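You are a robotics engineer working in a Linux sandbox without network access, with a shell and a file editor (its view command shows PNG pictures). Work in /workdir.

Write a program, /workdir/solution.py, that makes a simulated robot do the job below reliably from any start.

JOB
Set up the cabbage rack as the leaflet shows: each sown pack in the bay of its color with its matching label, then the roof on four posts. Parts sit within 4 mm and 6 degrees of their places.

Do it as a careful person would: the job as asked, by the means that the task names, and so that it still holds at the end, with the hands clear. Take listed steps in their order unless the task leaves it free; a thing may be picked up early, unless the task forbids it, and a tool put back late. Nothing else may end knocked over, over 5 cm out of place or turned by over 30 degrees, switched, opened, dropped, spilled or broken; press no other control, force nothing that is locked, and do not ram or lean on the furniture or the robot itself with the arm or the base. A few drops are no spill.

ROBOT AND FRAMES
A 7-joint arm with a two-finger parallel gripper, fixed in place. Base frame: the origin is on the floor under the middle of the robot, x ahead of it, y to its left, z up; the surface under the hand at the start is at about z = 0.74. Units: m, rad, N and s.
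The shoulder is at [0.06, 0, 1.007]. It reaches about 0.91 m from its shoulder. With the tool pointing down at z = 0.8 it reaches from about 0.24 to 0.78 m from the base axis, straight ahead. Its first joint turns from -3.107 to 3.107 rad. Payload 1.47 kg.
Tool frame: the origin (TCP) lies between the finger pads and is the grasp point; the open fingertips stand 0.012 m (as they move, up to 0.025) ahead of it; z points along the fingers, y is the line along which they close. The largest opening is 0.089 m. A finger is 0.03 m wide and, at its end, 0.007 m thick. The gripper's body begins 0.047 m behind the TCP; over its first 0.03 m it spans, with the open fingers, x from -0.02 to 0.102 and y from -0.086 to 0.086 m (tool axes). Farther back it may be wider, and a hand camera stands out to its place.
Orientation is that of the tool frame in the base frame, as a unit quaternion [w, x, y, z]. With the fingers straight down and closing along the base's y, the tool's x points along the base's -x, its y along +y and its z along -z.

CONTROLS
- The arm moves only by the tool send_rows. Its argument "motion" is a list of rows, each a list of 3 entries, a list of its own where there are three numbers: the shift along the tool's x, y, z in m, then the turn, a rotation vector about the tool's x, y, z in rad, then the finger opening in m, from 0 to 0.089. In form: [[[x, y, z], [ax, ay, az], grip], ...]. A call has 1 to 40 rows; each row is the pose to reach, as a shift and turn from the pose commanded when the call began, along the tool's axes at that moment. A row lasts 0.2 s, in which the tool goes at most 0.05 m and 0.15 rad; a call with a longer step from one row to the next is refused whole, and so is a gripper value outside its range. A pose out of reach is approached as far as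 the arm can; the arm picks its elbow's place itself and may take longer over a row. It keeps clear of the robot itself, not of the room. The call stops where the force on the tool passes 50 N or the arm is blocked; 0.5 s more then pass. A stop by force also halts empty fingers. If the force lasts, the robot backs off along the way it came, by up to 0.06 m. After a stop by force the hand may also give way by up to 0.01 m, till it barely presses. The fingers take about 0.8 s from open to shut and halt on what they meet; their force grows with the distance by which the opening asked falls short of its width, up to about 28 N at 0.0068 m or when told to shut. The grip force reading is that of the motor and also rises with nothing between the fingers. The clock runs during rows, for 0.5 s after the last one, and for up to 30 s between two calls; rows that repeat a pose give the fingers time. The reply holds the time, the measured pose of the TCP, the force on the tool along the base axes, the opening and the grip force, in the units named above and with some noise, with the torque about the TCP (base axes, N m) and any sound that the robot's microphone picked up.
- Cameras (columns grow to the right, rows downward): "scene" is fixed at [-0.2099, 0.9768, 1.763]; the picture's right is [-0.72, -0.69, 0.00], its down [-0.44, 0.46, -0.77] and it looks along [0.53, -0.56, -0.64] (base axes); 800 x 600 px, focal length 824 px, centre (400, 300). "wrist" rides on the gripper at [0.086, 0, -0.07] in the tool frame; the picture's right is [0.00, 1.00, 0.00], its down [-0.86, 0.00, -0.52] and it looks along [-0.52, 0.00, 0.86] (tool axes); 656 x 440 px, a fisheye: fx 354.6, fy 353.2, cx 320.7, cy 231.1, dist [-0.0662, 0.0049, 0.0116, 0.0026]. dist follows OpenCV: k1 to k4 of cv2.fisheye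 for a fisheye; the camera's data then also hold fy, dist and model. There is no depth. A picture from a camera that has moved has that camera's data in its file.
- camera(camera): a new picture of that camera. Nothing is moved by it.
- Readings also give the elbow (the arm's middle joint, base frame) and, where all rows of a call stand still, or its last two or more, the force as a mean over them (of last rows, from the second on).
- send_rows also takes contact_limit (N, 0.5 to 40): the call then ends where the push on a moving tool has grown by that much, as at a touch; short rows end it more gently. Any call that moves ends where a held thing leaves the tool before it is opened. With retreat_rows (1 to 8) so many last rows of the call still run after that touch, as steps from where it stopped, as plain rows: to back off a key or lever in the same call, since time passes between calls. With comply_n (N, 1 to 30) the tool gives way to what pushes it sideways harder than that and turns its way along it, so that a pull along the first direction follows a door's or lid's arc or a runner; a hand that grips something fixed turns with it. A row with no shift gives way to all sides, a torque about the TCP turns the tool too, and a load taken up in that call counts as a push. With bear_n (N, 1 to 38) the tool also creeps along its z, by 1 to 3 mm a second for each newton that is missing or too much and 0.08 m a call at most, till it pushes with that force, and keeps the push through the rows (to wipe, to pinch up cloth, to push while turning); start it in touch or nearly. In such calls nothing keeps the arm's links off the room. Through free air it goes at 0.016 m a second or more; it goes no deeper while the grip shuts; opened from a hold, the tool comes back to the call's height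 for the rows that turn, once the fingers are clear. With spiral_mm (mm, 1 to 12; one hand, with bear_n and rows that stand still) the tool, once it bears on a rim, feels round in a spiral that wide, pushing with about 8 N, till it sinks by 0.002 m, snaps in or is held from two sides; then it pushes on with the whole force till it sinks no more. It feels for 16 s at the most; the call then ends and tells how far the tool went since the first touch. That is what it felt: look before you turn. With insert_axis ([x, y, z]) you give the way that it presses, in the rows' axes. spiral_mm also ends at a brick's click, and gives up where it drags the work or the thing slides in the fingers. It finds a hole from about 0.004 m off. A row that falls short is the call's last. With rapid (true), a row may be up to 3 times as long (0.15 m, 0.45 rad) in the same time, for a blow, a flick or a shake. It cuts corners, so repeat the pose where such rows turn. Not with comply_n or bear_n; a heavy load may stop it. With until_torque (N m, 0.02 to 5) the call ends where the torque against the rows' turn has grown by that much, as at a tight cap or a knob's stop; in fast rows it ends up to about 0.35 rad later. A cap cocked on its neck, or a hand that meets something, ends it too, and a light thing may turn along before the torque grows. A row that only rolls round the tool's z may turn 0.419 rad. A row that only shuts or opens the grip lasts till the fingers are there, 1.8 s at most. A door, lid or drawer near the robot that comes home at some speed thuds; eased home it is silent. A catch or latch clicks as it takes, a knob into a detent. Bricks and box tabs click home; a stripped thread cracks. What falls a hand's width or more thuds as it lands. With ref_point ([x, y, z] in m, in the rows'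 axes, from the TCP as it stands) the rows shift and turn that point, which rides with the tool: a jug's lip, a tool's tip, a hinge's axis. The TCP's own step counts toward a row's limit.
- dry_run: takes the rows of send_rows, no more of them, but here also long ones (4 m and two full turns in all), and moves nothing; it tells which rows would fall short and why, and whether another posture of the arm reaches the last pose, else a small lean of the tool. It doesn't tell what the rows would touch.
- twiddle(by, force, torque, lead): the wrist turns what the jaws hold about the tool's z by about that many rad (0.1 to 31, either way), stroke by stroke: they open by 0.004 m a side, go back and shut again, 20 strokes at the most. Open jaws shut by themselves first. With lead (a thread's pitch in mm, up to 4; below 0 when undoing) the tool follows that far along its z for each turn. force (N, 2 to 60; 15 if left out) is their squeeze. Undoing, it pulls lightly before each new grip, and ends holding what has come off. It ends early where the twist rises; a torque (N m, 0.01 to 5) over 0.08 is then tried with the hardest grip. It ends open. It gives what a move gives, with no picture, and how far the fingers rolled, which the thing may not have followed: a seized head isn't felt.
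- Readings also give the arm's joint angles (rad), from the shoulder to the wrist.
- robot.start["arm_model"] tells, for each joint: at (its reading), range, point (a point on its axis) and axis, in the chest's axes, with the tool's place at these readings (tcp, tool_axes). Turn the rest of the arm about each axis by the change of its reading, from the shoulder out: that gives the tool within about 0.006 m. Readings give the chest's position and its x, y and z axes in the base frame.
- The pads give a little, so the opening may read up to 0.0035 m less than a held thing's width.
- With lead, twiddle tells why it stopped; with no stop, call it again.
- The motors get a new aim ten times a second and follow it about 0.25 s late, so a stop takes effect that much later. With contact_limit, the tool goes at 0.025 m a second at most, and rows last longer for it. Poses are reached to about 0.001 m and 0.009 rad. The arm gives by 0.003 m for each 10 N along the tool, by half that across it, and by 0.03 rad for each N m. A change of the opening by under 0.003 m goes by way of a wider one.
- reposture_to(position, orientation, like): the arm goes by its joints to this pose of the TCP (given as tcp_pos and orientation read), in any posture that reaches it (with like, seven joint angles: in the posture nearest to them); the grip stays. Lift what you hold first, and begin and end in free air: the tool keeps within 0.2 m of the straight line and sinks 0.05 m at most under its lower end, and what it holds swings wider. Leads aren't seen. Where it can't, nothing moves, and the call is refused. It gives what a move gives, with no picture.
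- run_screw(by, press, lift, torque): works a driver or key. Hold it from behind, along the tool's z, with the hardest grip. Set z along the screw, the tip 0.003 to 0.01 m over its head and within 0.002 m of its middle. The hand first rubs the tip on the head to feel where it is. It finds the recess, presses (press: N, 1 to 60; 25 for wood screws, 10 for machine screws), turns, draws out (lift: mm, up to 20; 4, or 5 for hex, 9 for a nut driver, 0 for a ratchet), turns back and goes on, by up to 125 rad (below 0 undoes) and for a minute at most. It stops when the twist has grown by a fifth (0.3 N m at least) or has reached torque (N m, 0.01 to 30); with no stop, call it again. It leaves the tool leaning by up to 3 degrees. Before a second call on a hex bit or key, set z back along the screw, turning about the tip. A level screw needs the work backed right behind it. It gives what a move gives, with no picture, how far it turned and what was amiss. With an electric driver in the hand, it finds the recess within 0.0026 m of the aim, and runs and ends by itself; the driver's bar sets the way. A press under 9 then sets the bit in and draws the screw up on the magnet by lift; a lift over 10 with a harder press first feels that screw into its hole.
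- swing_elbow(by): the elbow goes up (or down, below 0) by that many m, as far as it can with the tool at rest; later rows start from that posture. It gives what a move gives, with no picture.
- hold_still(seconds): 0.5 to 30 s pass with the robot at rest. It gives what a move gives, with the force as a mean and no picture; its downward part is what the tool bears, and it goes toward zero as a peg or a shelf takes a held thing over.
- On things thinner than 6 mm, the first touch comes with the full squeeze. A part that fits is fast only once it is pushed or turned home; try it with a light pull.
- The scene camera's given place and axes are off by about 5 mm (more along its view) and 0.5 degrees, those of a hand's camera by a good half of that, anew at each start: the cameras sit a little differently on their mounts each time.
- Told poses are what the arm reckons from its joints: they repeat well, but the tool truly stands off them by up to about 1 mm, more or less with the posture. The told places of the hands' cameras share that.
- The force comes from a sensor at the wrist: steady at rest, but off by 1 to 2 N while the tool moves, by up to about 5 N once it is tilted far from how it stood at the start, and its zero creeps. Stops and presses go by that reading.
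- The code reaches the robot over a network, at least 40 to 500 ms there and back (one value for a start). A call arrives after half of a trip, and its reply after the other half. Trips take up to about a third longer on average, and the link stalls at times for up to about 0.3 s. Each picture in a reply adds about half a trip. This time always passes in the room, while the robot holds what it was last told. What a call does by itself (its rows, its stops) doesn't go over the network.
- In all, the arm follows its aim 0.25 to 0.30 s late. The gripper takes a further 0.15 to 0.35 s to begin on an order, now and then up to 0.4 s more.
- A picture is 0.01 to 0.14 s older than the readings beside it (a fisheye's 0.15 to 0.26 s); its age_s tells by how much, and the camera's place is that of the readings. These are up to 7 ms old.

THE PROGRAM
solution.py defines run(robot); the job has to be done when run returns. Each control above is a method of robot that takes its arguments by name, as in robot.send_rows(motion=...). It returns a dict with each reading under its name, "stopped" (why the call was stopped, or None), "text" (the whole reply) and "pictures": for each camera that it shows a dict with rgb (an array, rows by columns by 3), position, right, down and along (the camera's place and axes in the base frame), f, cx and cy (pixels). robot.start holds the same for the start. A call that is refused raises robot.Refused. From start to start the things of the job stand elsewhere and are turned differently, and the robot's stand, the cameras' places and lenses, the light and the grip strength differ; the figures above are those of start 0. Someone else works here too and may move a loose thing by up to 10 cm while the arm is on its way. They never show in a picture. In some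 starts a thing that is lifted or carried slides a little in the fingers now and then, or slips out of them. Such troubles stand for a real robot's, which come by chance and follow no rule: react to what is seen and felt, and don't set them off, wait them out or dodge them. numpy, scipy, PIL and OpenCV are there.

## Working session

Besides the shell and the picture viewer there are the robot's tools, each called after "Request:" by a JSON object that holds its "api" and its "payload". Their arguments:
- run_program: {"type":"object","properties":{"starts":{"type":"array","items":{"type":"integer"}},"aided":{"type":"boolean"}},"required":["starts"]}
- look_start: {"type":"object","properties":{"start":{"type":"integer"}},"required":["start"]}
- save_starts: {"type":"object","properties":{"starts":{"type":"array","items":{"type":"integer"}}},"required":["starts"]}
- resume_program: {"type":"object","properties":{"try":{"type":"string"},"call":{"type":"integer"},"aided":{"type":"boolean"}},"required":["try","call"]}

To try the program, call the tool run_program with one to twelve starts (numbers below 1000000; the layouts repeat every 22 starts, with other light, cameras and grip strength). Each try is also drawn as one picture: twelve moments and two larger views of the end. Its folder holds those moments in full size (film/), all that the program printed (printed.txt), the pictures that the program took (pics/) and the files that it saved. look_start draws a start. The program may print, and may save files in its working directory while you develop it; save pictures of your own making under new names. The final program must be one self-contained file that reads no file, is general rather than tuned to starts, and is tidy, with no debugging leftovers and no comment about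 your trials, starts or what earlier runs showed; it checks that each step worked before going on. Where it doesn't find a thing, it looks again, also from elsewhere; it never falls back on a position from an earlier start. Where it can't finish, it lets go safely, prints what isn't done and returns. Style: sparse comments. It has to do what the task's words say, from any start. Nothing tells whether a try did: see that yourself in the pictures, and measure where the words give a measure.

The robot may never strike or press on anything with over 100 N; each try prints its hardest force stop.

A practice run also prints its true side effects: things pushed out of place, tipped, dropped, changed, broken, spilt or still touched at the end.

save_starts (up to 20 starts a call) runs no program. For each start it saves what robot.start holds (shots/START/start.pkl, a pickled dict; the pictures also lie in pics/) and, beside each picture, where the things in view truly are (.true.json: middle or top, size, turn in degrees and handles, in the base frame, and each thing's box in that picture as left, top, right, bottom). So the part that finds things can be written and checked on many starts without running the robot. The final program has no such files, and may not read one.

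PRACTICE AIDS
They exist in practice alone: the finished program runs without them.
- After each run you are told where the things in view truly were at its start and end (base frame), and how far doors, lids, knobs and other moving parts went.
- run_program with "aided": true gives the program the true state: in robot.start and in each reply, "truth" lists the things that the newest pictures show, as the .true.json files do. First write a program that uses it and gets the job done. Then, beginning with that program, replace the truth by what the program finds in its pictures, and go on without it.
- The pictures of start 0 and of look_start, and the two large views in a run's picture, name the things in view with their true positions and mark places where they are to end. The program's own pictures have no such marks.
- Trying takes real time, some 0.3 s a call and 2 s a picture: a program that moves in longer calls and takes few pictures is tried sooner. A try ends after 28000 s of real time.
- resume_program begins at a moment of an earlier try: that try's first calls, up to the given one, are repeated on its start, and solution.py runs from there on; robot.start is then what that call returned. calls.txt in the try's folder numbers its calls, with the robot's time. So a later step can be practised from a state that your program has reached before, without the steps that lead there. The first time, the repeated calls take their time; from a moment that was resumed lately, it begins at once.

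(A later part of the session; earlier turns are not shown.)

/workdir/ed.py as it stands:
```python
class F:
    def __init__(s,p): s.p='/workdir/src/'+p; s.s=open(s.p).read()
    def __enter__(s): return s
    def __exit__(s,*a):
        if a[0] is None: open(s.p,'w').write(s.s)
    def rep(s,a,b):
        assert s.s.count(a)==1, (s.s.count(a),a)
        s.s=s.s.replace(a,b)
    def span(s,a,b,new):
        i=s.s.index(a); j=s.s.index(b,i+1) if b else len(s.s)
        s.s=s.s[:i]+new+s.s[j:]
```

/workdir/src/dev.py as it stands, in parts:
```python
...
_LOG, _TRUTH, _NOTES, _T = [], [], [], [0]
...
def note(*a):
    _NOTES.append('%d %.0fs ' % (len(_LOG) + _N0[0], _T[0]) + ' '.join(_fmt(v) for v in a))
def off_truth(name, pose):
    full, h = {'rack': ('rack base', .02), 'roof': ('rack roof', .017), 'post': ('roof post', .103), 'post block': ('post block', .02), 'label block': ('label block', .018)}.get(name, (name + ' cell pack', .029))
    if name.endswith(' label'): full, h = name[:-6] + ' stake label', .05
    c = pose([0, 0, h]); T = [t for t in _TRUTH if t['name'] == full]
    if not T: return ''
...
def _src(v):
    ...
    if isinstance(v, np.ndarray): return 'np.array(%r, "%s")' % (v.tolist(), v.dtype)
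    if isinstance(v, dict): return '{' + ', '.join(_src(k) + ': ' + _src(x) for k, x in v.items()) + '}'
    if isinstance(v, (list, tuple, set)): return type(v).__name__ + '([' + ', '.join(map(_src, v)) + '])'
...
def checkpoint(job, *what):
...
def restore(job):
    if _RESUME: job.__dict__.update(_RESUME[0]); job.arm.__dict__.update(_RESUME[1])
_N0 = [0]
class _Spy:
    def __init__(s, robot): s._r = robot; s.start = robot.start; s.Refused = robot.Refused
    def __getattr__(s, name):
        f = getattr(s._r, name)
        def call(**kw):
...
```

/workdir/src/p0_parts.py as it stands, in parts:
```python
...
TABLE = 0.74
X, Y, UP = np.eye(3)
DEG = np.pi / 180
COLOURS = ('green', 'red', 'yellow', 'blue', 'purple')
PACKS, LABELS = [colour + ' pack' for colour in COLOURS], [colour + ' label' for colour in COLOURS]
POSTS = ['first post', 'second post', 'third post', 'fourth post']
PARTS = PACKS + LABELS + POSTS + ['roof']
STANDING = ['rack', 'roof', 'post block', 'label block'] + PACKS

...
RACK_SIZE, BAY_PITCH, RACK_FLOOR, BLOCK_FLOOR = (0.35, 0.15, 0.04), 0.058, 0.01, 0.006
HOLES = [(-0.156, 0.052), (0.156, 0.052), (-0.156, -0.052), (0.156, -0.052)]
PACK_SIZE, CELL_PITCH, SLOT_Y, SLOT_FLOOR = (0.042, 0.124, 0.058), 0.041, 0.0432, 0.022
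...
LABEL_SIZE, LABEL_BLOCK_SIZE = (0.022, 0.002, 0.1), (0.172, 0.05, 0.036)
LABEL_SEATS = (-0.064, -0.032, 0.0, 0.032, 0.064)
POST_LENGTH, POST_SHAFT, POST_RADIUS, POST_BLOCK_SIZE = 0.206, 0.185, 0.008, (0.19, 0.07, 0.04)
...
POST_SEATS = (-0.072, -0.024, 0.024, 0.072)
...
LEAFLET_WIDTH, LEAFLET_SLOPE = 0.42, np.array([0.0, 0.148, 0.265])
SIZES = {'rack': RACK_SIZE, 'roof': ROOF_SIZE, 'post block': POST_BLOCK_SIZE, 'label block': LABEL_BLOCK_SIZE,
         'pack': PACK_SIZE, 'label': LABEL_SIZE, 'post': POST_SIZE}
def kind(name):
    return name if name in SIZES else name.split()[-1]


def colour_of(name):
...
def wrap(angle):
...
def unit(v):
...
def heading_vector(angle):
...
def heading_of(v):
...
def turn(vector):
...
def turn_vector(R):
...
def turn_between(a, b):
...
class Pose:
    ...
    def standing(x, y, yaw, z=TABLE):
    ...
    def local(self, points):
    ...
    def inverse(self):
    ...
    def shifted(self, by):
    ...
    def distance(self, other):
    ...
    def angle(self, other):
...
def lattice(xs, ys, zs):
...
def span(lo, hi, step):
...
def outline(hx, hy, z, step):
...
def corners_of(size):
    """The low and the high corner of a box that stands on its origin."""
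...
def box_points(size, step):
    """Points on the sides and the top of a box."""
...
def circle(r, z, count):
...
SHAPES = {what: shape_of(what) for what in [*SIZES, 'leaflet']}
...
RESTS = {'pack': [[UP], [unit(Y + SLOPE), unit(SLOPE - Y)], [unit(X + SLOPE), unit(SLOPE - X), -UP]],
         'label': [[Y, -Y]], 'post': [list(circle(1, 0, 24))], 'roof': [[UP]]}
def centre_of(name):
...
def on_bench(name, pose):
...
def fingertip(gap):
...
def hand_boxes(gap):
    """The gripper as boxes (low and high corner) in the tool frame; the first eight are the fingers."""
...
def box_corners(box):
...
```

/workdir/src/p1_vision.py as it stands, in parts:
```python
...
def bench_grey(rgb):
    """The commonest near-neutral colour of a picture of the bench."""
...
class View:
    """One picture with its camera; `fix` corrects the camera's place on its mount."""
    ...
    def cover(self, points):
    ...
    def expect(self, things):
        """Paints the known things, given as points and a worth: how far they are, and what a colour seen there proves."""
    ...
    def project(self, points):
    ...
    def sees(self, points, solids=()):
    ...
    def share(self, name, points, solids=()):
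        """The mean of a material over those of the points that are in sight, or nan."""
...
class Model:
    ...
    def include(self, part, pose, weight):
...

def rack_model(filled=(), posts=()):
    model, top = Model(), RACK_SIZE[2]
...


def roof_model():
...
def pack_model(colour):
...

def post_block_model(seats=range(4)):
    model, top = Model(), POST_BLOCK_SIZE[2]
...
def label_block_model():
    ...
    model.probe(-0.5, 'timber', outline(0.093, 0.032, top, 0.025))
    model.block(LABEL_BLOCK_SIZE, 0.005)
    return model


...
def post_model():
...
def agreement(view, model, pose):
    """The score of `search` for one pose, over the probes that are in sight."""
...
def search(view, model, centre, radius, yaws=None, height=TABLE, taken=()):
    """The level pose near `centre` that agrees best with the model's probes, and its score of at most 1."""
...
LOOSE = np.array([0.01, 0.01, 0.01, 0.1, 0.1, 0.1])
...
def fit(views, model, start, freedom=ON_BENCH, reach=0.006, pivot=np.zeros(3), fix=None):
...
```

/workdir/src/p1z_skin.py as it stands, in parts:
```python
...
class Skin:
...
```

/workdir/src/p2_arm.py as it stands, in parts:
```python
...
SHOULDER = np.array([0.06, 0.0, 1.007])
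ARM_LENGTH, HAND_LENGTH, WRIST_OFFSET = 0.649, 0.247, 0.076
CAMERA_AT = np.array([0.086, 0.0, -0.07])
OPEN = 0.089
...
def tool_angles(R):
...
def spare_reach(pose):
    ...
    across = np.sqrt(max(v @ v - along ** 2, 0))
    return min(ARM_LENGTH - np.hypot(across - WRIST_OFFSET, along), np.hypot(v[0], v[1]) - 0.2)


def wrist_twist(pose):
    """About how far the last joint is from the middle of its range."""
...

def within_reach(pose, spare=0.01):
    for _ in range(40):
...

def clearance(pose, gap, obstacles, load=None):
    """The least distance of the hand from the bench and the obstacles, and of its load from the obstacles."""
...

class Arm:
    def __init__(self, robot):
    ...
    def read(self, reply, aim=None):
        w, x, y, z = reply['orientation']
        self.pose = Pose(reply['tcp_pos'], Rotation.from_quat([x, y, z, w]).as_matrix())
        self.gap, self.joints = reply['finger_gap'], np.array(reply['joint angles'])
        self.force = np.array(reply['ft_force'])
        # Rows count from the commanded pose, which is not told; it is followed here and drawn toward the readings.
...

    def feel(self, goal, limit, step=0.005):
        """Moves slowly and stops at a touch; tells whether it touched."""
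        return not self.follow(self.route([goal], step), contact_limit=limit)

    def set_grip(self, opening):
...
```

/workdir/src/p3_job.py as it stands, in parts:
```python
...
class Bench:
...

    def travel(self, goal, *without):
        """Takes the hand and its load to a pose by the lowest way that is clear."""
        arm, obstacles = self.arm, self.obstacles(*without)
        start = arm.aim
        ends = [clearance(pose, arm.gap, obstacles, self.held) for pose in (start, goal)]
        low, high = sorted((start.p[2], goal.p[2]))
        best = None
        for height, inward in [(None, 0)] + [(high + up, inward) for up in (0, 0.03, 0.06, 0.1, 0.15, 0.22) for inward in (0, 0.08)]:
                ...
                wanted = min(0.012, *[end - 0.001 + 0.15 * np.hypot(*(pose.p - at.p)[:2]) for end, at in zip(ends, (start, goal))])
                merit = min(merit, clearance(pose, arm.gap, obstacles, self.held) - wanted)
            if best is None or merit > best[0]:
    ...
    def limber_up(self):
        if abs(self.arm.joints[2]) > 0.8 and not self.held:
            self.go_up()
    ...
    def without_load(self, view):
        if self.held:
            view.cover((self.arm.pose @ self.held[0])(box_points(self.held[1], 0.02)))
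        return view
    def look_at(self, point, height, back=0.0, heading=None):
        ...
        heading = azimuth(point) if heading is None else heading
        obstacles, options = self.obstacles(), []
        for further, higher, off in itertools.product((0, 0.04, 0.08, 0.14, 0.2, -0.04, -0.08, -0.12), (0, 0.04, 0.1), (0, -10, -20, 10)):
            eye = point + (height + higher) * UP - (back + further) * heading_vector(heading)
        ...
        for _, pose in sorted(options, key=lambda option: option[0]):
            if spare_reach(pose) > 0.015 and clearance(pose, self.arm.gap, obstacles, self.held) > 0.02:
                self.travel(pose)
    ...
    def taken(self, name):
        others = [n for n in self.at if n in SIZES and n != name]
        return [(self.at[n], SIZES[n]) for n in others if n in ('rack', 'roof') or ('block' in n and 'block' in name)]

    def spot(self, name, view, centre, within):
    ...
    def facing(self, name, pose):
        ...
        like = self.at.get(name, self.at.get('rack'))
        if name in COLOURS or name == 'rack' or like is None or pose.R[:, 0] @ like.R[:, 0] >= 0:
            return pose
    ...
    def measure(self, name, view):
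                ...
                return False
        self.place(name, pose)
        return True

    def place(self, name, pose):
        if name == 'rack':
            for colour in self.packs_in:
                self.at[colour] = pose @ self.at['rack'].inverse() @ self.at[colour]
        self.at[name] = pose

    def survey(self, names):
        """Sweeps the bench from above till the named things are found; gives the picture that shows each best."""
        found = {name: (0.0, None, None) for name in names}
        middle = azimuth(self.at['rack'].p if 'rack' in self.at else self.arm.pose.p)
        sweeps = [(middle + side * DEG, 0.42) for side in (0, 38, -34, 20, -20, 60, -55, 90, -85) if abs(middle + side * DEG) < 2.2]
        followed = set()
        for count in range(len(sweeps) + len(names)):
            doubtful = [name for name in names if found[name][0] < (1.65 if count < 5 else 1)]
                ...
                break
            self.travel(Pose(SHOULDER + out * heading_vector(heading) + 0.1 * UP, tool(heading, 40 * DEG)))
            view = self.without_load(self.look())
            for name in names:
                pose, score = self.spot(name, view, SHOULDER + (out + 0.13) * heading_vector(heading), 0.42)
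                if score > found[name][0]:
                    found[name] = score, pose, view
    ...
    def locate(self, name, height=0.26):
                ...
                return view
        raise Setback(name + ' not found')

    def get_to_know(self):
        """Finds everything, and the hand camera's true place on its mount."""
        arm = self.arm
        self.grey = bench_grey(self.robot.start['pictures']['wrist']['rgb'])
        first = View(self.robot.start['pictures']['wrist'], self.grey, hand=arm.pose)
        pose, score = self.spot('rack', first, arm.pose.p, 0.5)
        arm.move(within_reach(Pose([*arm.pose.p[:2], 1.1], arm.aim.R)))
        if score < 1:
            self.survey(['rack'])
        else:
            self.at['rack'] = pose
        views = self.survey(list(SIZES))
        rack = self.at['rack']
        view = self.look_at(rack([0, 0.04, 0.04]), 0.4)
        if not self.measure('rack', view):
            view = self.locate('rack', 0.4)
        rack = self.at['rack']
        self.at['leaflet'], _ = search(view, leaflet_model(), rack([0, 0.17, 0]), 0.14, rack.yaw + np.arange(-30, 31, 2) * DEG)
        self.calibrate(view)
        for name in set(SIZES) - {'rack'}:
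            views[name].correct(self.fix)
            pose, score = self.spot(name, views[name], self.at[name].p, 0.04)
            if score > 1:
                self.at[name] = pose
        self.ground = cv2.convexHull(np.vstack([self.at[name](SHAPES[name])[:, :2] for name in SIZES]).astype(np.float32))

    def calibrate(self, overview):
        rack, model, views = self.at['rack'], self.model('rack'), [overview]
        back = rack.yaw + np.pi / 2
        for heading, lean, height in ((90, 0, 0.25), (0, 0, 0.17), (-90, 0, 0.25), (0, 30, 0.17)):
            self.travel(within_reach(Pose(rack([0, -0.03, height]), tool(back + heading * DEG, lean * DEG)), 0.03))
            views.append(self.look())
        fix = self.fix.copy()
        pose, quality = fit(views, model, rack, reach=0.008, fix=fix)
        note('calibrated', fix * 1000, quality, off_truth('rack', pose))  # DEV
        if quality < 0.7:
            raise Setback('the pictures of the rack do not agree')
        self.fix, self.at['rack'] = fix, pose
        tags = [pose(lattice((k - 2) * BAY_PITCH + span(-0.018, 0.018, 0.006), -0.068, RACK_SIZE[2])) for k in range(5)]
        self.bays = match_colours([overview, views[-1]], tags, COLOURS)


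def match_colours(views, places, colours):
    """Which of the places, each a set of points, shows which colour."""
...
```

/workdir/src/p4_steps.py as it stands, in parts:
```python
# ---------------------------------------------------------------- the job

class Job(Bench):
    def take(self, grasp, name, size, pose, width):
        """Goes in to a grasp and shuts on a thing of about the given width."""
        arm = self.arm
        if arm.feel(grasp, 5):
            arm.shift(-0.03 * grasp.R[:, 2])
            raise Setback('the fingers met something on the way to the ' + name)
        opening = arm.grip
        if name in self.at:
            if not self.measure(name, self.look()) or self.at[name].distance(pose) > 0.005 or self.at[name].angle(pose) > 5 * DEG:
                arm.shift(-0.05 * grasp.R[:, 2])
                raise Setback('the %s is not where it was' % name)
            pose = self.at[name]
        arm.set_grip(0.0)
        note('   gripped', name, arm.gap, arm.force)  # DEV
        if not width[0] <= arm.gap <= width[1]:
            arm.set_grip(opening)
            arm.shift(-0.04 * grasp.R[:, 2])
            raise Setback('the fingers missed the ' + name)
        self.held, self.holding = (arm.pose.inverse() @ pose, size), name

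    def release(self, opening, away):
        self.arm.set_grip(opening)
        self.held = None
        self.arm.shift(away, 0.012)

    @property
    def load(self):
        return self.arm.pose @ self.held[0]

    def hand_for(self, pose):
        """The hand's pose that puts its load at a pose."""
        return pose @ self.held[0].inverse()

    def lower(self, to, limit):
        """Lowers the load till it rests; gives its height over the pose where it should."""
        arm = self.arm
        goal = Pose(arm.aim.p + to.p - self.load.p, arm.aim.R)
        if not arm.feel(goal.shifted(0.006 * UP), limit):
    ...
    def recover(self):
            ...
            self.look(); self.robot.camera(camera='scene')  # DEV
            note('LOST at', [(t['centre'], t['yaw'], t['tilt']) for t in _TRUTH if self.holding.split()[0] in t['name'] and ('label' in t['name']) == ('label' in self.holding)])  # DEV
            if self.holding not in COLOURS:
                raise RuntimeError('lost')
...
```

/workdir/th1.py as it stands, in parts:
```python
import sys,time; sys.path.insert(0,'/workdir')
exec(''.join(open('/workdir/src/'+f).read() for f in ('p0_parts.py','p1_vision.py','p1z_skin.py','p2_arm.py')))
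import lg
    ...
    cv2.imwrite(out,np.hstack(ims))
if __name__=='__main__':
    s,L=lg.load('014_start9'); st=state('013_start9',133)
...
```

View /workdir/tmp/b.png

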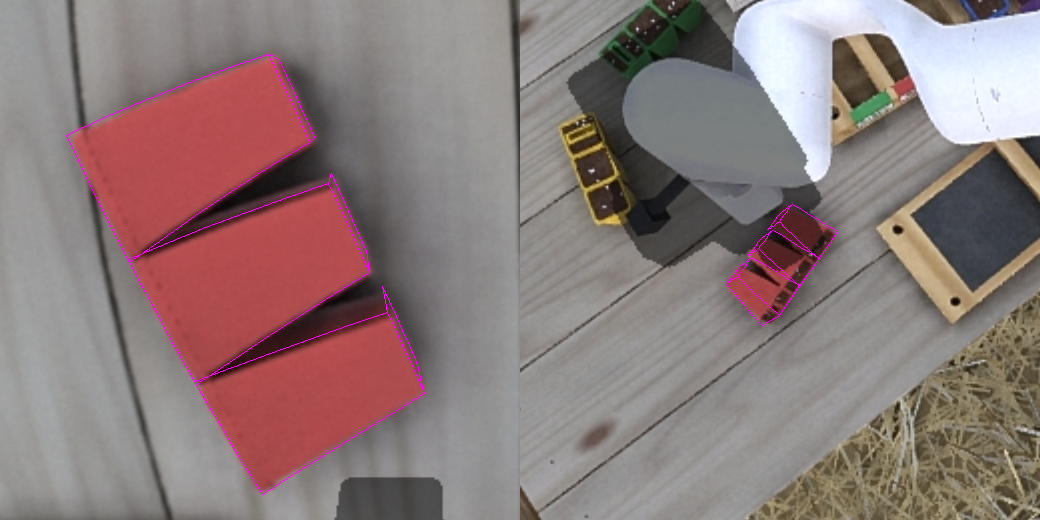

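```bash
cd /workdir && python3 - <<'E'
from ed import F
with F('p2_arm.py') as f:
    f.rep("""def wrist_twist(pose):""","""def forearm_end(pose):
    z, outward = pose.R[:, 2], heading_vector(azimuth(wrist_of(pose)))
    return wrist_of(pose) - WRIST_OFFSET * unit(outward - z * (outward @ z))


def wrist_bend(pose):
    \"\"\"About how far the hand is bent toward the robot from the line of the forearm.\"\"\"
    end, z = forearm_end(pose), pose.R[:, 2]
    far = np.linalg.norm(end - SHOULDER)
    forearm = np.arcsin((end[2] - SHOULDER[2]) / far) - np.arccos(np.clip((far ** 2 + FOREARM ** 2 - UPPER_ARM ** 2) / (2 * far * FOREARM), -1, 1))
    return forearm - FOREARM_KINK - np.arctan2(z[2], z @ heading_vector(azimuth(end)))


def wrist_twist(pose):""")
    f.rep("ARM_LENGTH, HAND_LENGTH, WRIST_OFFSET = 0.649, 0.247, 0.076","UPPER_ARM, FOREARM, FOREARM_KINK, HAND_LENGTH, WRIST_OFFSET = 0.298, 0.351, 0.222, 0.247, 0.076")
    f.rep("min(ARM_LENGTH - np","min(UPPER_ARM + FOREARM - np")
E
cat > exp4.py <<'E'

def _run(robot):
    arm = Arm(robot); az = 52 * DEG
    def go(r, z, h, lean, roll=0):
        p = SHOULDER + r * heading_vector(az); p[2] = z
        g = Pose(p, tool(az + h * DEG, lean * DEG, roll * DEG))
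        poses = arm.route([g]); ok = arm.follow(poses + 2 * poses[-1:])
        note(r, z, h, lean, ok, 'bend %.2f tw %.2f sp %.3f' % (wrist_bend(g), wrist_twist(g), spare_reach(g)), arm.joints, 'elb', _LOG[-1][2]['elbow'], 'end', forearm_end(g))
    def home():
        go(.5, 1.1, 0, 0)
        if abs(arm.joints[2]) > .3: arm.square_elbow()
    home()
    for r, z in ((.5, .885), (.58, .885), (.66, .86)):
        for lean in (30, 40, 50, 58, 65): go(r, z, 0, lean)
        home()
    for lean in (0, -30, -45): go(.52, .9, 165, lean)
    home()
    for h in (60, 90, 130):
        for lean in (30, 50): go(.55, .87, h, lean)
        home()
    for lean in (-30, -50): go(.5, .92, 0, lean)
    for lean in (-30, -50): go(.5, .92, 70, lean)
    home()
E
cat src/p0_parts.py src/p1_vision.py src/p2_arm.py > solution.py; echo "def run(robot): pass" >> solution.py; cat src/dev.py exp4.py >> solution.py; python3 -m py_compile solution.py
```

```text
(no output)
```

Request:
{"api": "run_program", "payload": {"starts": [0], "aided": true}}

```text
start 0: the program ran to its end; ended at 120 s after 39 calls; force stops 0; side effects: none; picture: runs/015_start0/film.png
truly, at the start (base frame, m): rack base middle [0.547, 0.089, 0.76], turned -95.0 degrees; green cell pack middle [0.6, 0.431, 0.769], turned 80.0 degrees; green stake label middle [0.403, -0.245, 0.796], turned -119.0 degrees; red cell pack middle [0.388, 0.521, 0.769], turned 84.0 degrees; red stake label middle [0.45, -0.161, 0.796], turned -119.0 degrees; yellow cell pack middle [0.659, 0.564, 0.769], turned 53.0 degrees; yellow stake label middle [0.387, -0.273, 0.796], turned -119.0 degrees; blue cell pack middle [0.582, 0.323, 0.769], turned -81.0 degrees; blue stake label middle [0.432, -0.187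, 0.796], turned -119.0 degrees; purple cell pack middle [0.427, 0.364, 0.769], turned 177.0 degrees; purple stake label middle [0.416, -0.215, 0.796], turned -119.0 degrees; roof post middle [0.624, -0.166, 0.849], turned -68.0 degrees; roof post middle [0.642, -0.21, 0.849], turned -68.0 degrees; roof post middle [0.66, -0.255, 0.849], turned -68.0 degrees; roof post middle [0.678, -0.299, 0.849], turned -68.0 degrees; rack roof middle [0.347, 0.103, 0.757], turned -90.0 degrees
truly, at the end (base frame, m): rack base middle [0.547, 0.089, 0.76], turned -95.0 degrees; green cell pack middle [0.6, 0.431, 0.769], turned 80.0 degrees; green stake label middle [0.403, -0.245, 0.796], turned -119.0 degrees; red cell pack middle [0.388, 0.521, 0.769], turned 84.0 degrees; red stake label middle [0.45, -0.161, 0.796], turned -119.0 degrees; yellow cell pack middle [0.659, 0.564, 0.769], turned 53.0 degrees; yellow stake label middle [0.387, -0.273, 0.796], turned -119.0 degrees; blue cell pack middle [0.582, 0.323, 0.769], turned -81.0 degrees; blue stake label middle [0.432, -0.187, 0.796], turned -119.0 degrees; purple cell pack middle [0.427, 0.364, 0.769], turned 177.0 degrees; purple stake label middle [0.416, -0.215, 0.796], turned -119.0 degrees; roof post middle [0.624, -0.166, 0.849], turned -68.0 degrees; roof post middle [0.642, -0.21, 0.849], turned -68.0 degrees; roof post middle [0.66, -0.255, 0.849], turned -68.0 degrees; roof post middle [0.678, -0.299, 0.849], turned -68.0 degrees; rack roof middle [0.347, 0.103, 0.757], turned -90.0 degrees
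```

```bash
cd /workdir && cut -c1-220 runs/015_start0/notes.txt | cut -d' ' -f3-
```

```text
0.5 1.1 0 0 True bend 1.50 tw 0.00 sp 0.106 [0.187 0.113 0.78 1.56 -0.086 1.5 0.063] elb [0.122 0.049 1.29] end [0.321 0.334 1.35]
   reposture [0.885 0.084 0.026 1.56 -0.005 1.5 0.003]
0.5 0.885 0 30 True bend 0.08 tw 0.00 sp 0.177 [0.855 0.003 0.051 2.54 -0.003 0.08 0.003] elb [0.0929 0.042 1.3] end [0.251 0.245 1.06]
0.5 0.885 0 40 True bend -0.24 tw 0.00 sp 0.141 [0.881 0.033 0.024 2.65 -0.007 -0.241 0.007] elb [0.098 0.049 1.3] end [0.234 0.223 1.03]
0.5 0.885 0 50 True bend -0.58 tw 0.00 sp 0.111 [0.881 0.124 0.026 2.72 0 -0.578 0] elb [0.115 0.069 1.29] end [0.221 0.206 0.986]
0.5 0.885 0 58 True bend -0.86 tw 0.00 sp 0.091 [0.883 0.248 0.028 2.75 0.007 -0.862 -0.009] elb [0.137 0.0961 1.28] end [0.214 0.197 0.951]
0.5 0.885 0 65 True bend -1.11 tw 0.00 sp 0.076 [0.833 0.377 0.082 2.73 0.016 -1.11 -0.035] elb [0.162 0.119 1.26] end [0.21 0.192 0.92]
0.5 1.1 0 0 True bend 1.50 tw 0.00 sp 0.106 [1.03 0.086 -0.126 1.56 0.009 1.5 -0.007] elb [0.106 0.063 1.29] end [0.321 0.334 1.35]
0.58 0.885 0 30 True bend 0.15 tw 0.00 sp 0.255 [0.974 0.227 -0.059 2.24 0.077 0.15 -0.059] elb [0.128 0.095 1.28] end [0.3 0.308 1.06]
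0.58 0.885 0 40 True bend -0.16 tw 0.00 sp 0.221 [0.916 0.241 0.014 2.36 0.117 -0.161 -0.103] elb [0.133 0.0962 1.28] end [0.283 0.286 1.03]
0.58 0.885 0 50 True bend -0.47 tw 0.00 sp 0.191 [0.745 0.309 0.192 2.44 0.11 -0.471 -0.127] elb [0.155 0.101 1.27] end [0.271 0.269 0.986]
0.58 0.885 0 58 True bend -0.73 tw 0.00 sp 0.171 [0.737 0.396 0.201 2.47 0.079 -0.73 -0.117] elb [0.172 0.116 1.26] end [0.263 0.26 0.951]
0.58 0.885 0 65 True bend -0.94 tw 0.00 sp 0.156 [0.733 0.49 0.199 2.46 0.051 -0.939 -0.115] elb [0.189 0.13 1.24] end [0.26 0.255 0.92]
0.5 1.1 0 0 True bend 1.50 tw 0.00 sp 0.106 [1.03 0.08 -0.127 1.57 0.009 1.49 -0.003] elb [0.104 0.0612 1.29] end [0.321 0.334 1.35]
0.66 0.86 0 30 True bend 0.20 tw 0.00 sp 0.177 [0.956 0.494 -0.047 1.92 0.082 0.204 -0.061] elb [0.169 0.15 1.24] end [0.35 0.371 1.04]
0.66 0.86 0 40 True bend -0.10 tw 0.00 sp 0.206 [0.927 0.499 -0.005 2.04 0.094 -0.096 -0.084] elb [0.172 0.149 1.24] end [0.333 0.349 1]
0.66 0.86 0 50 True bend -0.40 tw 0.00 sp 0.225 [0.871 0.546 0.059 2.12 0.082 -0.401 -0.091] elb [0.185 0.153 1.23] end [0.32 0.333 0.961]
0.66 0.86 0 58 True bend -0.63 tw 0.00 sp 0.231 [0.82 0.618 0.117 2.15 0.073 -0.637 -0.113] elb [0.2 0.159 1.22] end [0.313 0.323 0.926]
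0.66 0.86 0 65 True bend -0.83 tw 0.00 sp 0.230 [0.81 0.698 0.124 2.14 0.044 -0.834 -0.103] elb [0.213 0.17 1.2] end [0.309 0.318 0.895]
0.5 1.1 0 0 True bend 1.50 tw 0.00 sp 0.106 [1.09 0.082 -0.197 1.56 0.016 1.5 -0.014] elb [0.104 0.0621 1.29] end [0.321 0.334 1.35]
0.52 0.9 165 0 True bend 0.96 tw 2.88 sp 0.183 [0.925 0.237 -0.021 1.94 0.01 0.965 -2.89] elb [0.133 0.0949 1.28] end [0.333 0.35 1.15]
0.52 0.9 165 -30 True bend 0.17 tw 2.80 sp 0.202 [0.97 0.031 -0.08 2.41 -0.559 0.229 -2.38] elb [0.0981 0.0481 1.3] end [0.25 0.276 1.08]
0.52 0.9 165 -45 True bend -0.28 tw 2.75 sp 0.154 [0.993 0.054 -0.168 2.35 -1.86 0.124 -1.14] elb [0.104 0.0522 1.3] end [0.227 0.246 1.03]
0.5 1.1 0 0 True bend 1.50 tw 0.00 sp 0.106 [1.09 0.086 -0.197 1.56 0.012 1.5 -0.014] elb [0.104 0.063 1.29] end [0.321 0.334 1.35]
0.55 0.87 60 30 True bend 0.57 tw 1.26 sp 0.219 [0.92 0.291 -0.161 2.05 0.808 0.768 -1.77] elb [0.148 0.101 1.27] end [0.384 0.275 1.07]
0.55 0.87 60 50 True bend 0.36 tw 1.39 sp 0.240 [0.731 0.333 -0.086 2.08 1.24 0.932 -2.2] elb [0.171 0.094 1.27] end [0.402 0.225 1.02]
0.5 1.1 0 0 True bend 1.50 tw 0.00 sp 0.106 [0.88 0.082 0.03 1.56 -0.003 1.49 0] elb [0.107 0.06 1.3] end [0.321 0.334 1.35]
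0.55 0.87 90 30 True bend 1.01 tw 1.79 sp 0.154 [0.688 0.443 0.038 1.78 0.565 1.09 -2.06] elb [0.192 0.111 1.25] end [0.44 0.306 1.09]
0.55 0.87 90 50 True bend 1.21 tw 1.90 sp 0.140 [0.506 0.579 0.113 1.69 0.799 1.31 -2.26] elb [0.236 0.104 1.22] end [0.494 0.265 1.04]
0.5 1.1 0 0 True bend 1.50 tw 0.00 sp 0.106 [0.73 0.08 0.19 1.57 -0.017 1.49 0.01] elb [0.109 0.057 1.29] end [0.321 0.334 1.35]
0.55 0.87 130 30 True bend 1.50 tw 2.42 sp 0.074 [0.59 0.698 0.248 1.36 0.199 1.48 -2.42] elb [0.242 0.137 1.2] end [0.478 0.382 1.11]
0.55 0.87 130 50 True bend 1.99 tw 2.48 sp 0.019 [0.536 1.05 0.309 0.874 0.302 1.91 -2.39] elb [0.292 0.156 1.11] end [0.559 0.38 1.07]
0.5 1.1 0 0 True bend 1.50 tw 0.00 sp 0.106 [0.646 0.086 0.278 1.56 -0.023 1.5 0.021] elb [0.111 0.0571 1.29] end [0.321 0.334 1.35]
0.5 0.92 0 -30 True bend 1.74 tw 0.00 sp 0.067 [0.721 0.62 0.267 1.32 -0.119 1.75 0.087] elb [0.21 0.15 1.22] end [0.403 0.44 1.17]
0.5 0.92 0 -50 True bend 2.42 tw 0.00 sp -0.004 [0.85 1.14 0.22 0.499 -0.152 2.37 0.063] elb [0.241 0.224 1.08] end [0.454 0.505 1.14]
0.5 0.92 70 -30 True bend 1.33 tw 1.01 sp 0.147 [0.731 0.37 0.438 1.75 -0.586 1.41 -0.75] elb [0.157 0.117 1.26] end [0.262 0.437 1.15]
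0.5 0.92 70 -50 True bend 1.64 tw 0.92 sp 0.115 [0.923 0.564 0.384 1.57 -0.796 1.73 -0.649] elb [0.163 0.17 1.23] end [0.221 0.5 1.1]
0.5 1.1 0 0 True bend 1.50 tw 0.00 sp 0.106 [0.611 0.077 0.311 1.57 -0.019 1.49 0.019] elb [0.11 0.0553 1.3] end [0.321 0.334 1.35]
   reposture [0.86 0.077 0.047 1.57 0 1.49 0.005]
cpu 0.229
```

```bash
cd /workdir && grep -h "held post" runs/013_*/notes.txt runs/012_*/notes.txt | cut -d' ' -f3- | cut -c1-120 | head -40; grep -h "held roof" runs/013_*/notes.txt | cut -c1-150; tail -12 runs/013_start1/notes.txt | cut -c1-200;  tail -8 runs/013_start17/notes.txt | cut -c1-200
```

```text
   held post 0.62 [0.13 -0.803 -0.0096] 0.344 T[1.4 -0.9 -0.2 y-0.1 t0]
   held post 0.49 [0.485 -0.59 -0.0002] 0.273 T[1.0 -0.6 -0.5 y0.1 t0]
   held post 0.875 [-0.0213 -0.77 -0.0387] 0.0205 T[0.2 -0.8 -0.1 y-0.2 t0]
   held post 0.74 [0.548 -0.333 -0.0427] 0.286 T[0.7 -0.2 -0.6 y-0.4 t0]
   held post 0.549 [-0.37 0.455 -0] 0.115 T[-0.1 1.3 -0.4 y-0.1 t0]
   held post 0.49 [0.1 -0.0465 -0.0005] 0.223 T[-0.4 1.4 0.4 y-0.1 t0]
   held post 0.48 [1.4 0.176 0.0065] 0.597 T[0.1 1.3 1.1 y3.9 t0]
   held post 0.571 [-0.879 0.0587 -0.0005] 0.24 T[-0.3 0.8 1.0 y3.8 t0]
   held post 0.889 [-0.274 0.481 -0.0731] 0.241 T[-0.7 1.3 -0.1 y0.5 t0]
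   held post 0.961 [0.196 0.843 -0.0773] 0.27 T[-0.5 1.1 -0.4 y0.1 t0]
   held post 0.48 [-0.824 -2.32 -0.0175] 0.555 T[1.5 -0.4 -0.2 y0.3 t0]
   held post 0.51 [-0.946 -1.26 0.0072] 0.399 T[1.2 -1.5 -0.4 y-0.4 t0]
   held post 0.755 [-1.56 -2.34 -0.0271] 0.946 T[1.2 -0.6 0.5 y0.1 t0]
   held post 0.74 [-0.732 0.454 -0.0265] 0.305 T[0.1 -1.3 0.5 y0.4 t0]
   held post 0.647 [0.261 -0.676 -0.0107] 0.262 T[1.0 -0.7 0.3 y-0.4 t0]
   held post 0.51 [-0.0774 -0.478 0.0101] 0.431 T[0.5 0.4 -0.6 y-0.5 t0]
   held post 0.529 [-0.764 -0.879 -0.014] 0.527 T[0.9 0.3 -0.1 y0.0 t0]
   held post 0.75 [-0.501 -2.04 -0.0804] 0.418 T[1.4 -0.6 0.0 y0.3 t0]
   held post 0.577 [0.426 -0.935 -0.0057] 0.265 T[0.7 -0.5 -0.3 y-0.1 t0]
   held post 0.51 [-0.52 -0.53 0.0035] 0.327 T[1.1 0.0 0.5 y0.2 t0]
   held post 0.333 [-1.38 -2.58 0.0304] 0.993 T[1.0 0.7 -0.4 y0.4 t0]
   held post 0.82 [0.388 -0.995 -0.0277] 0.356 T[0.7 -0.4 -0.2 y0.5 t0]
   held post 0.6 [0.283 -0.139 -0.0064] 0.31 T[-0.6 0.0 -0.6 y-0.2 t0]
   held post 0.46 [0.51 0.566 -0.0033] 0.401 T[-0.3 0.9 0.8 y0.7 t0]
   held post 0.531 [-0.53 -0.144 -0.0158] 0.192 T[-0.8 0.3 -0.0 y0.3 t0]
   held post 0.98 [0.35 -0.109 -0.068] 0.0836 T[-0.5 0.3 -0.3 y0.6 t0]
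276 603s    held roof 0.78 [-0.759 -0.353 -0.173] [-0.127 -0.0164 -0.0081] T[0.9 -0.8 -0.3 y-0.4 t0]
275 580s    held roof 0.688 [-0.259 -0.025 0.116] [-0.114 -0.0257 -0.0324] T[-0.6 0.8 0.0 y0.1 t0]
274 520s    held roof 0.74 [0.701 -0.0536 0.315] [-0.0812 0.0883 0.172] T[0.2 -2.2 0.0 y-0.1 t0]
278 590s    held roof 0.778 [0.153 0.242 0.106] [-0.0553 -0.116 0.0126] T[0.6 -0.6 -0.1 y-0.1 t0]
257 603s    held roof 0.711 [-0.19 -0.0998 0.119] [0.0248 -0.0586 0.267] T[1.0 0.3 0.0 y0.7 t0]
246 389s    measure rack 0 0.623 0.823 [-0.97 1.06 0.0001] -0.53 T[-1.0 -2.3 -0.0 y-1.0 t0]
246 389s    in bay green 0.978 [-3.5 1 -0.395] [-0.264 0.663 1.73] T[0.7 -0.3 -0.4 y-0.2 t0]
248 392s    lowered [0.33 -0.546 18.6] [0.7 -0.1 0.7] 0.0021
251 395s    measure rack 0 0.621 0.805 [-0.0635 0.527 0.0001] 0.00391 T[-1.1 -1.7 -0.0 y-1.0 t0]
251 395s    in bay green 0.978 [-3.69 0.997 -0.112] [-0.283 0.79 1.35] T[0.7 0.3 -0.1 y0.4 t0]
253 398s    lowered [-0.157 -0.741 18.4] [0.9 -0.7 1.2] 0.0021
256 401s    measure rack 0 0.671 0.826 [0.148 -0.58 -0.0001] 0.02 T[-0.9 -2.3 -0.0 y-0.9 t0]
256 401s    in bay green 0.979 [-4.27 1.07 -0.26] [-0.185 1.27 1.27] T[0.8 0.1 -0.3 y0.3 t0]
258 404s    lowered [-0.0731 0.0753 18.4] [0.7 -0.5 1] 0.0021
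259 405s SETBACK the green label does not go into its slot
259 405s CRASH Setback('the green label does not go into its slot') [('do_label', 1192), ('place_label', 1187)]
261 405s cpu 17.8
278 519s    in bay blue 0.97 [-0.199 -1.76 0.0498] [0.0748 -0.979 -0.719] T[-1.2 -1.1 0.0 y0.3 t0]
280 523s    lowered [-0.0018 -0.194 40.6] [-0.2 0.3 0.8] 0.002
283 525s    measure rack 0 0.771 0.915 [-0.17 -0.159 0] 0.0177 T[-1.6 -0.0 -0.0 y1.0 t0]
283 525s    in bay blue 0.978 [-0.537 -1.56 0.355] [0.169 -0.79 -0.76] T[-1.2 -1.0 0.4 y0.3 t0]
285 529s    lowered [0.187 0.0086 40.7] [-0.1 0.5 0.6] 0.002
286 530s SETBACK the blue label does not go into its slot
286 530s CRASH Setback('the blue label does not go into its slot') [('do_label', 1192), ('place_label', 1187)]
288 530s cpu 19.9
```

```bash
cd /workdir && python3 - <<'E'
from ed import F
with F('p2_arm.py') as f:
    f.span("def forearm_end(pose):","def wrist_twist(pose):",'''def forearm(pose):
    """About where the forearm ends, its direction from the elbow, and how far the hand is bent in from its line."""
    z, outward = pose.R[:, 2], heading_vector(azimuth(wrist_of(pose)))
    end = wrist_of(pose) - WRIST_OFFSET * unit(outward - z * (outward @ z))
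    far = np.linalg.norm(end - SHOULDER)
    slope = np.arcsin((end[2] - SHOULDER[2]) / far) - np.arccos(min(1, (far ** 2 + FOREARM ** 2 - UPPER_ARM ** 2) / (2 * far * FOREARM)))
    return end, np.cos(slope) * outward + np.sin(slope) * UP, slope - FOREARM_KINK - np.arctan2(z[2], z @ outward)


''')
    f.rep('''def within_reach(pose''','''def comfortable(pose, twist=2.95):
    return spare_reach(pose) > 0.006 and abs(wrist_twist(pose)) < twist and forearm(pose)[2] > -1.0


def within_reach(pose''')
    f.span("def clearance(","class Arm:",'''def clearance(pose, gap, obstacles):
    """The least distance of the hand and the forearm from the bench and the obstacles, up to 0.03 m."""
    boxes = hand_boxes(gap)
    middle, half = boxes.mean(axis=1), (boxes[:, 1] - boxes[:, 0]) / 2
    end, along, _ = forearm(pose)
    least = min((pose(middle)[:, 2] - half @ np.abs(pose.R[2])).min() - TABLE, end[2] - FOREARM_RADIUS - TABLE, 0.03)
    high = obstacles[obstacles[:, 2] > min(end[2], end[2] - FOREARM * along[2]) - FOREARM_RADIUS - 0.03] - end
    beside = high - np.outer(np.clip(high @ along, -FOREARM, 0), along)
    points = pose.local(obstacles)
    near = (np.abs(points - (0.03, 0, -0.14)) < (0.11, 0.12, 0.2)).all(axis=1)
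    return min(least, box_distance(points[near], boxes), np.linalg.norm(beside, axis=1).min(initial=1.0) - FOREARM_RADIUS)


def load_clearance(name, pose, obstacles):
    """The same for a carried part, with some room under it in case that it slides."""
    box = corners_of(SIZES[kind(name)]) - np.outer((0.012, 0), UP)
    points = pose.local(obstacles)
    near = ((points > box[0] - 0.03) & (points < box[1] + 0.03)).all(axis=1)
    return min(box_distance(points[near], box[None]), pose(box_corners(box))[:, 2].min() - TABLE)


''')
    f.rep("CAMERA_AT =","FOREARM_RADIUS = 0.06\nCAMERA_AT =")
    f.rep('''    def feel(self, goal, limit, step=0.005):
        """Moves slowly and stops at a touch; tells whether it touched."""
        return not self.follow(self.route([goal], step), contact_limit=limit)
''','''    def feel(self, by, limit, step=0.005):
        """Shifts slowly and stops at a touch; tells whether it touched."""
        return not self.follow(self.route([self.aim.shifted(by)], step), contact_limit=limit)
''')
with F('p3_job.py') as f:
    f.span("SIZES = {'rack'","    def travel(",'''Hold = collections.namedtuple('Hold', 'name pose grip')


class Bench:
    """What is known of the things on the bench, and the looks and moves that keep clear of them."""

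    def __init__(self, robot):
        self.robot, self.arm = robot, Arm(robot)
        self.grey, self.fix, self.ground = None, np.zeros(6), None
        self.at, self.bays, self.lost, self.fallen, self.held = {}, {}, {}, set(), None
        self.on = {name: (block, Pose([x, 0, BLOCK_FLOOR]))
                   for block, names, seats in (('post block', POSTS, POST_SEATS), ('label block', LABELS, LABEL_SEATS))
                   for name, x in zip(names, seats)}

    def riders(self, name):
        direct = [rider for rider, (carrier, _) in self.on.items() if carrier == name]
        return direct + [further for rider in direct for further in self.riders(rider)]

    def place(self, name, pose):
        """Notes a thing's pose, and with it that of all that it carries."""
        self.at[name] = pose
        if name in self.on:
            self.on[name] = self.on[name][0], self.at[self.on[name][0]].inverse() @ pose
        for rider, (carrier, where) in list(self.on.items()):
            if carrier == name:
                self.place(rider, pose @ where)

    def forget(self, name):
        self.on.pop(name, None)
        self.fallen.discard(name)
        return self.at.pop(name)

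    def model(self, name):
        riders = self.riders(name)
        if name == 'post block':
            return post_block_model([POSTS.index(post) for post in riders])
        if name == 'label block':
            return label_block_model()
        if name == 'rack':
            packs = [pack for pack in PACKS if pack in riders]
            model = rack_model([self.bays[pack] for pack in packs], [POSTS.index(post) for post in POSTS if post in riders])
            for pack in packs:
                model.include(pack_model(colour_of(pack)), self.on[pack][1], 0.25)
        else:
            model = roof_model() if name == 'roof' else pack_model(colour_of(name))
        if name in ['rack'] + self.riders('rack') and name != 'roof':
            model.solids = [(self.at[name].inverse() @ self.at[rider], SIZES[kind(rider)]) for rider in self.riders('rack')]
        return model

    def obstacles(self, without=None):
        return np.vstack([np.zeros((0, 3))] + [pose(SHAPES[kind(name)]) for name, pose in self.at.items() if name != without])

    def room(self, pose, obstacles):
        least = clearance(pose, self.arm.gap, obstacles)
        return min(least, load_clearance(self.held.name, pose @ self.held.pose, obstacles)) if self.held else least

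    @property
    def load(self):
        return self.arm.pose @ self.held.pose

''')
    f.rep("def travel(self, goal, *without):","def travel(self, goal):")
    f.rep("self.obstacles(*without)\n","self.obstacles()\n")
    f.rep("ends = [clearance(pose, arm.gap, obstacles, self.held) for pose in (start, goal)]\n        low, high = sorted((start.p[2], goal.p[2]))\n        best = None",
          "ends = [self.room(pose, obstacles) for pose in (start, goal)]\n        high, best = max(start.p[2], goal.p[2]), None")
    f.rep("clearance(pose, arm.gap, obstacles, self.held) - wanted","self.room(pose, obstacles) - wanted")
    f.rep("if abs(self.arm.joints[2]) > 0.8 and not self.held:","if (abs(self.arm.joints[2]) > 0.8 or abs(self.arm.joints[4]) > 1.5) and not self.held:")
    f.rep("view.cover((self.arm.pose @ self.held[0])(box_points(self.held[1], 0.02)))","view.cover(self.load(SHAPES[kind(self.held.name)]))")
    f.rep("if spare_reach(pose) > 0.015 and clearance(pose, self.arm.gap, obstacles, self.held) > 0.02:","if spare_reach(pose) > 0.015 and comfortable(pose) and self.room(pose, obstacles) > 0.02:")
    f.rep("""        others = [n for n in self.at if n in SIZES and n != name]
        return [(self.at[n], SIZES[n]) for n in others if n in ('rack', 'roof') or ('block' in n and 'block' in name)]
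""","""        others = ['rack', 'roof'] + (['post block', 'label block'] if 'block' in name else [])
        return [(self.at[other], SIZES[other]) for other in others if other in self.at and other != name and other not in self.on]
""")
    f.rep("if name in COLOURS or name == 'rack' or like","if name in PACKS or name == 'rack' or like")
    f.span("    def place(self, name, pose):\n        if name == 'rack'","    def survey(",'''    def glance(self, view, but=None):
        """Measures anew all that stands loose and is well in sight."""
        for name in STANDING:
            if name in self.at and name != but and name not in self.on and name not in self.fallen:
                top = self.at[name](outline(*np.array(SIZES[kind(name)][:2]) / 2, SIZES[kind(name)][2], 0.02))
                if view.sees(top).all() and np.linalg.norm(top - view.camera.p, axis=1).max() < 0.45:
                    self.measure(name, view)

    def sweeps(self):
        middle = azimuth(self.at['rack'].p if 'rack' in self.at else self.arm.pose.p)
        return [(middle + side * DEG, 0.42) for side in (0, 38, -34, 20, -20, 60, -55, 90, -85) if abs(middle + side * DEG) < 2.2]

    def look_out(self, heading, out):
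        """A picture from high up, and the place on the bench that it is aimed at."""
        self.travel(Pose(SHOULDER + out * heading_vector(heading) + 0.1 * UP, tool(heading, 40 * DEG)))
        return self.without_load(self.look()), SHOULDER + (out + 0.13) * heading_vector(heading)

''')
    f.rep("""        middle = azimuth(self.at['rack'].p if 'rack' in self.at else self.arm.pose.p)
        sweeps = [(middle + side * DEG, 0.42) for side in (0, 38, -34, 20, -20, 60, -55, 90, -85) if abs(middle + side * DEG) < 2.2]
        followed = set()
""","""        sweeps, followed = self.sweeps(), set()
""")
    f.rep("""            self.travel(Pose(SHOULDER + out * heading_vector(heading) + 0.1 * UP, tool(heading, 40 * DEG)))
            view = self.without_load(self.look())
            for name in names:
                pose, score = self.spot(name, view, SHOULDER + (out + 0.13) * heading_vector(heading), 0.42)
""","""            view, centre = self.look_out(heading, out)
            for name in names:
                pose, score = self.spot(name, view, centre, 0.42)
""")
    f.rep("""        raise Setback(name + ' not found')
""","""        raise Setback(name + ' not found')

    def for_finding(self, name, view):
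        \"\"\"The view, told of all else that is known to be in it.\"\"\"
        things = [(pose(SHAPES[kind(other)]), 0 if other == 'leaflet' or colour_of(other) == colour_of(name) or kind(other) == kind(name) == 'post' else 0.4)
                  for other, pose in self.at.items() if other != name]
        if name in PACKS + LABELS:
            things.append((self.tag(self.bays[colour_of(name) + ' pack']) + 0.006 * UP, 0))
        view.expect(things)
        return view

    def tag(self, bay):
        return self.at['rack'](lattice((bay - 2) * BAY_PITCH + span(-0.018, 0.018, 0.006), -0.068, RACK_SIZE[2]))

    def hunt(self, name):
        \"\"\"Finds a part that has got away, however it lies: first near where it was last, then all over the bench.\"\"\"
        hint, height = np.r_[self.lost[name][:2], TABLE], 0.36 if name in POSTS + ['roof'] else 0.27
        self.arm.set_grip(OPEN)
        for sweep in [None] + self.sweeps():
            view, centre = self.look_out(*sweep) if sweep else (self.look_at(hint, height + 0.08), hint)
            pose, likeness = find_anyhow(name, [self.for_finding(name, view)], centre, 0.36 if sweep else 0.25)
            note('   hunt', name, likeness, pose(centre_of(name)), pose.R[2], off_truth(name, pose))  # DEV
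            if likeness < 0.25:
                continue
            centre = np.r_[pose(centre_of(name))[:2], TABLE]
            aside = 0.09 * heading_vector(azimuth(centre) + np.pi / 2)
            views = [self.look_at(centre + k * aside, height, back, azimuth(centre)) for k, back in ((-1, -0.03), (0, 0.11), (1, -0.03))]
            for view in views:
                self.glance(view)
            pose, likeness = find_anyhow(name, [self.for_finding(name, view) for view in views], centre, 0.12)
            note('   hunted', name, likeness, pose(centre_of(name)), pose.R[2], off_truth(name, pose))  # DEV
            if likeness > 0.4:
                del self.lost[name]
                self.at[name] = pose
                if not (name in STANDING and pose.tilt < 3 * DEG and pose.p[2] < TABLE + 0.004 and self.measure(name, views[0])):
                    self.fallen.add(name)
                return
        raise Setback('the %s is not to be found' % name)
""")
    f.rep("first = View(self.robot.start['pictures']['wrist'], self.grey, hand=arm.pose)","first = View(self.robot.start['pictures']['wrist'], self.grey, self.fix, arm.pose, arm.gap)")
    f.rep("views = self.survey(list(SIZES))","views = self.survey(STANDING)")
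    f.rep("""        for name in set(SIZES) - {'rack'}:""","""        for name in STANDING[1:]:""")
    f.rep("""                self.at[name] = pose
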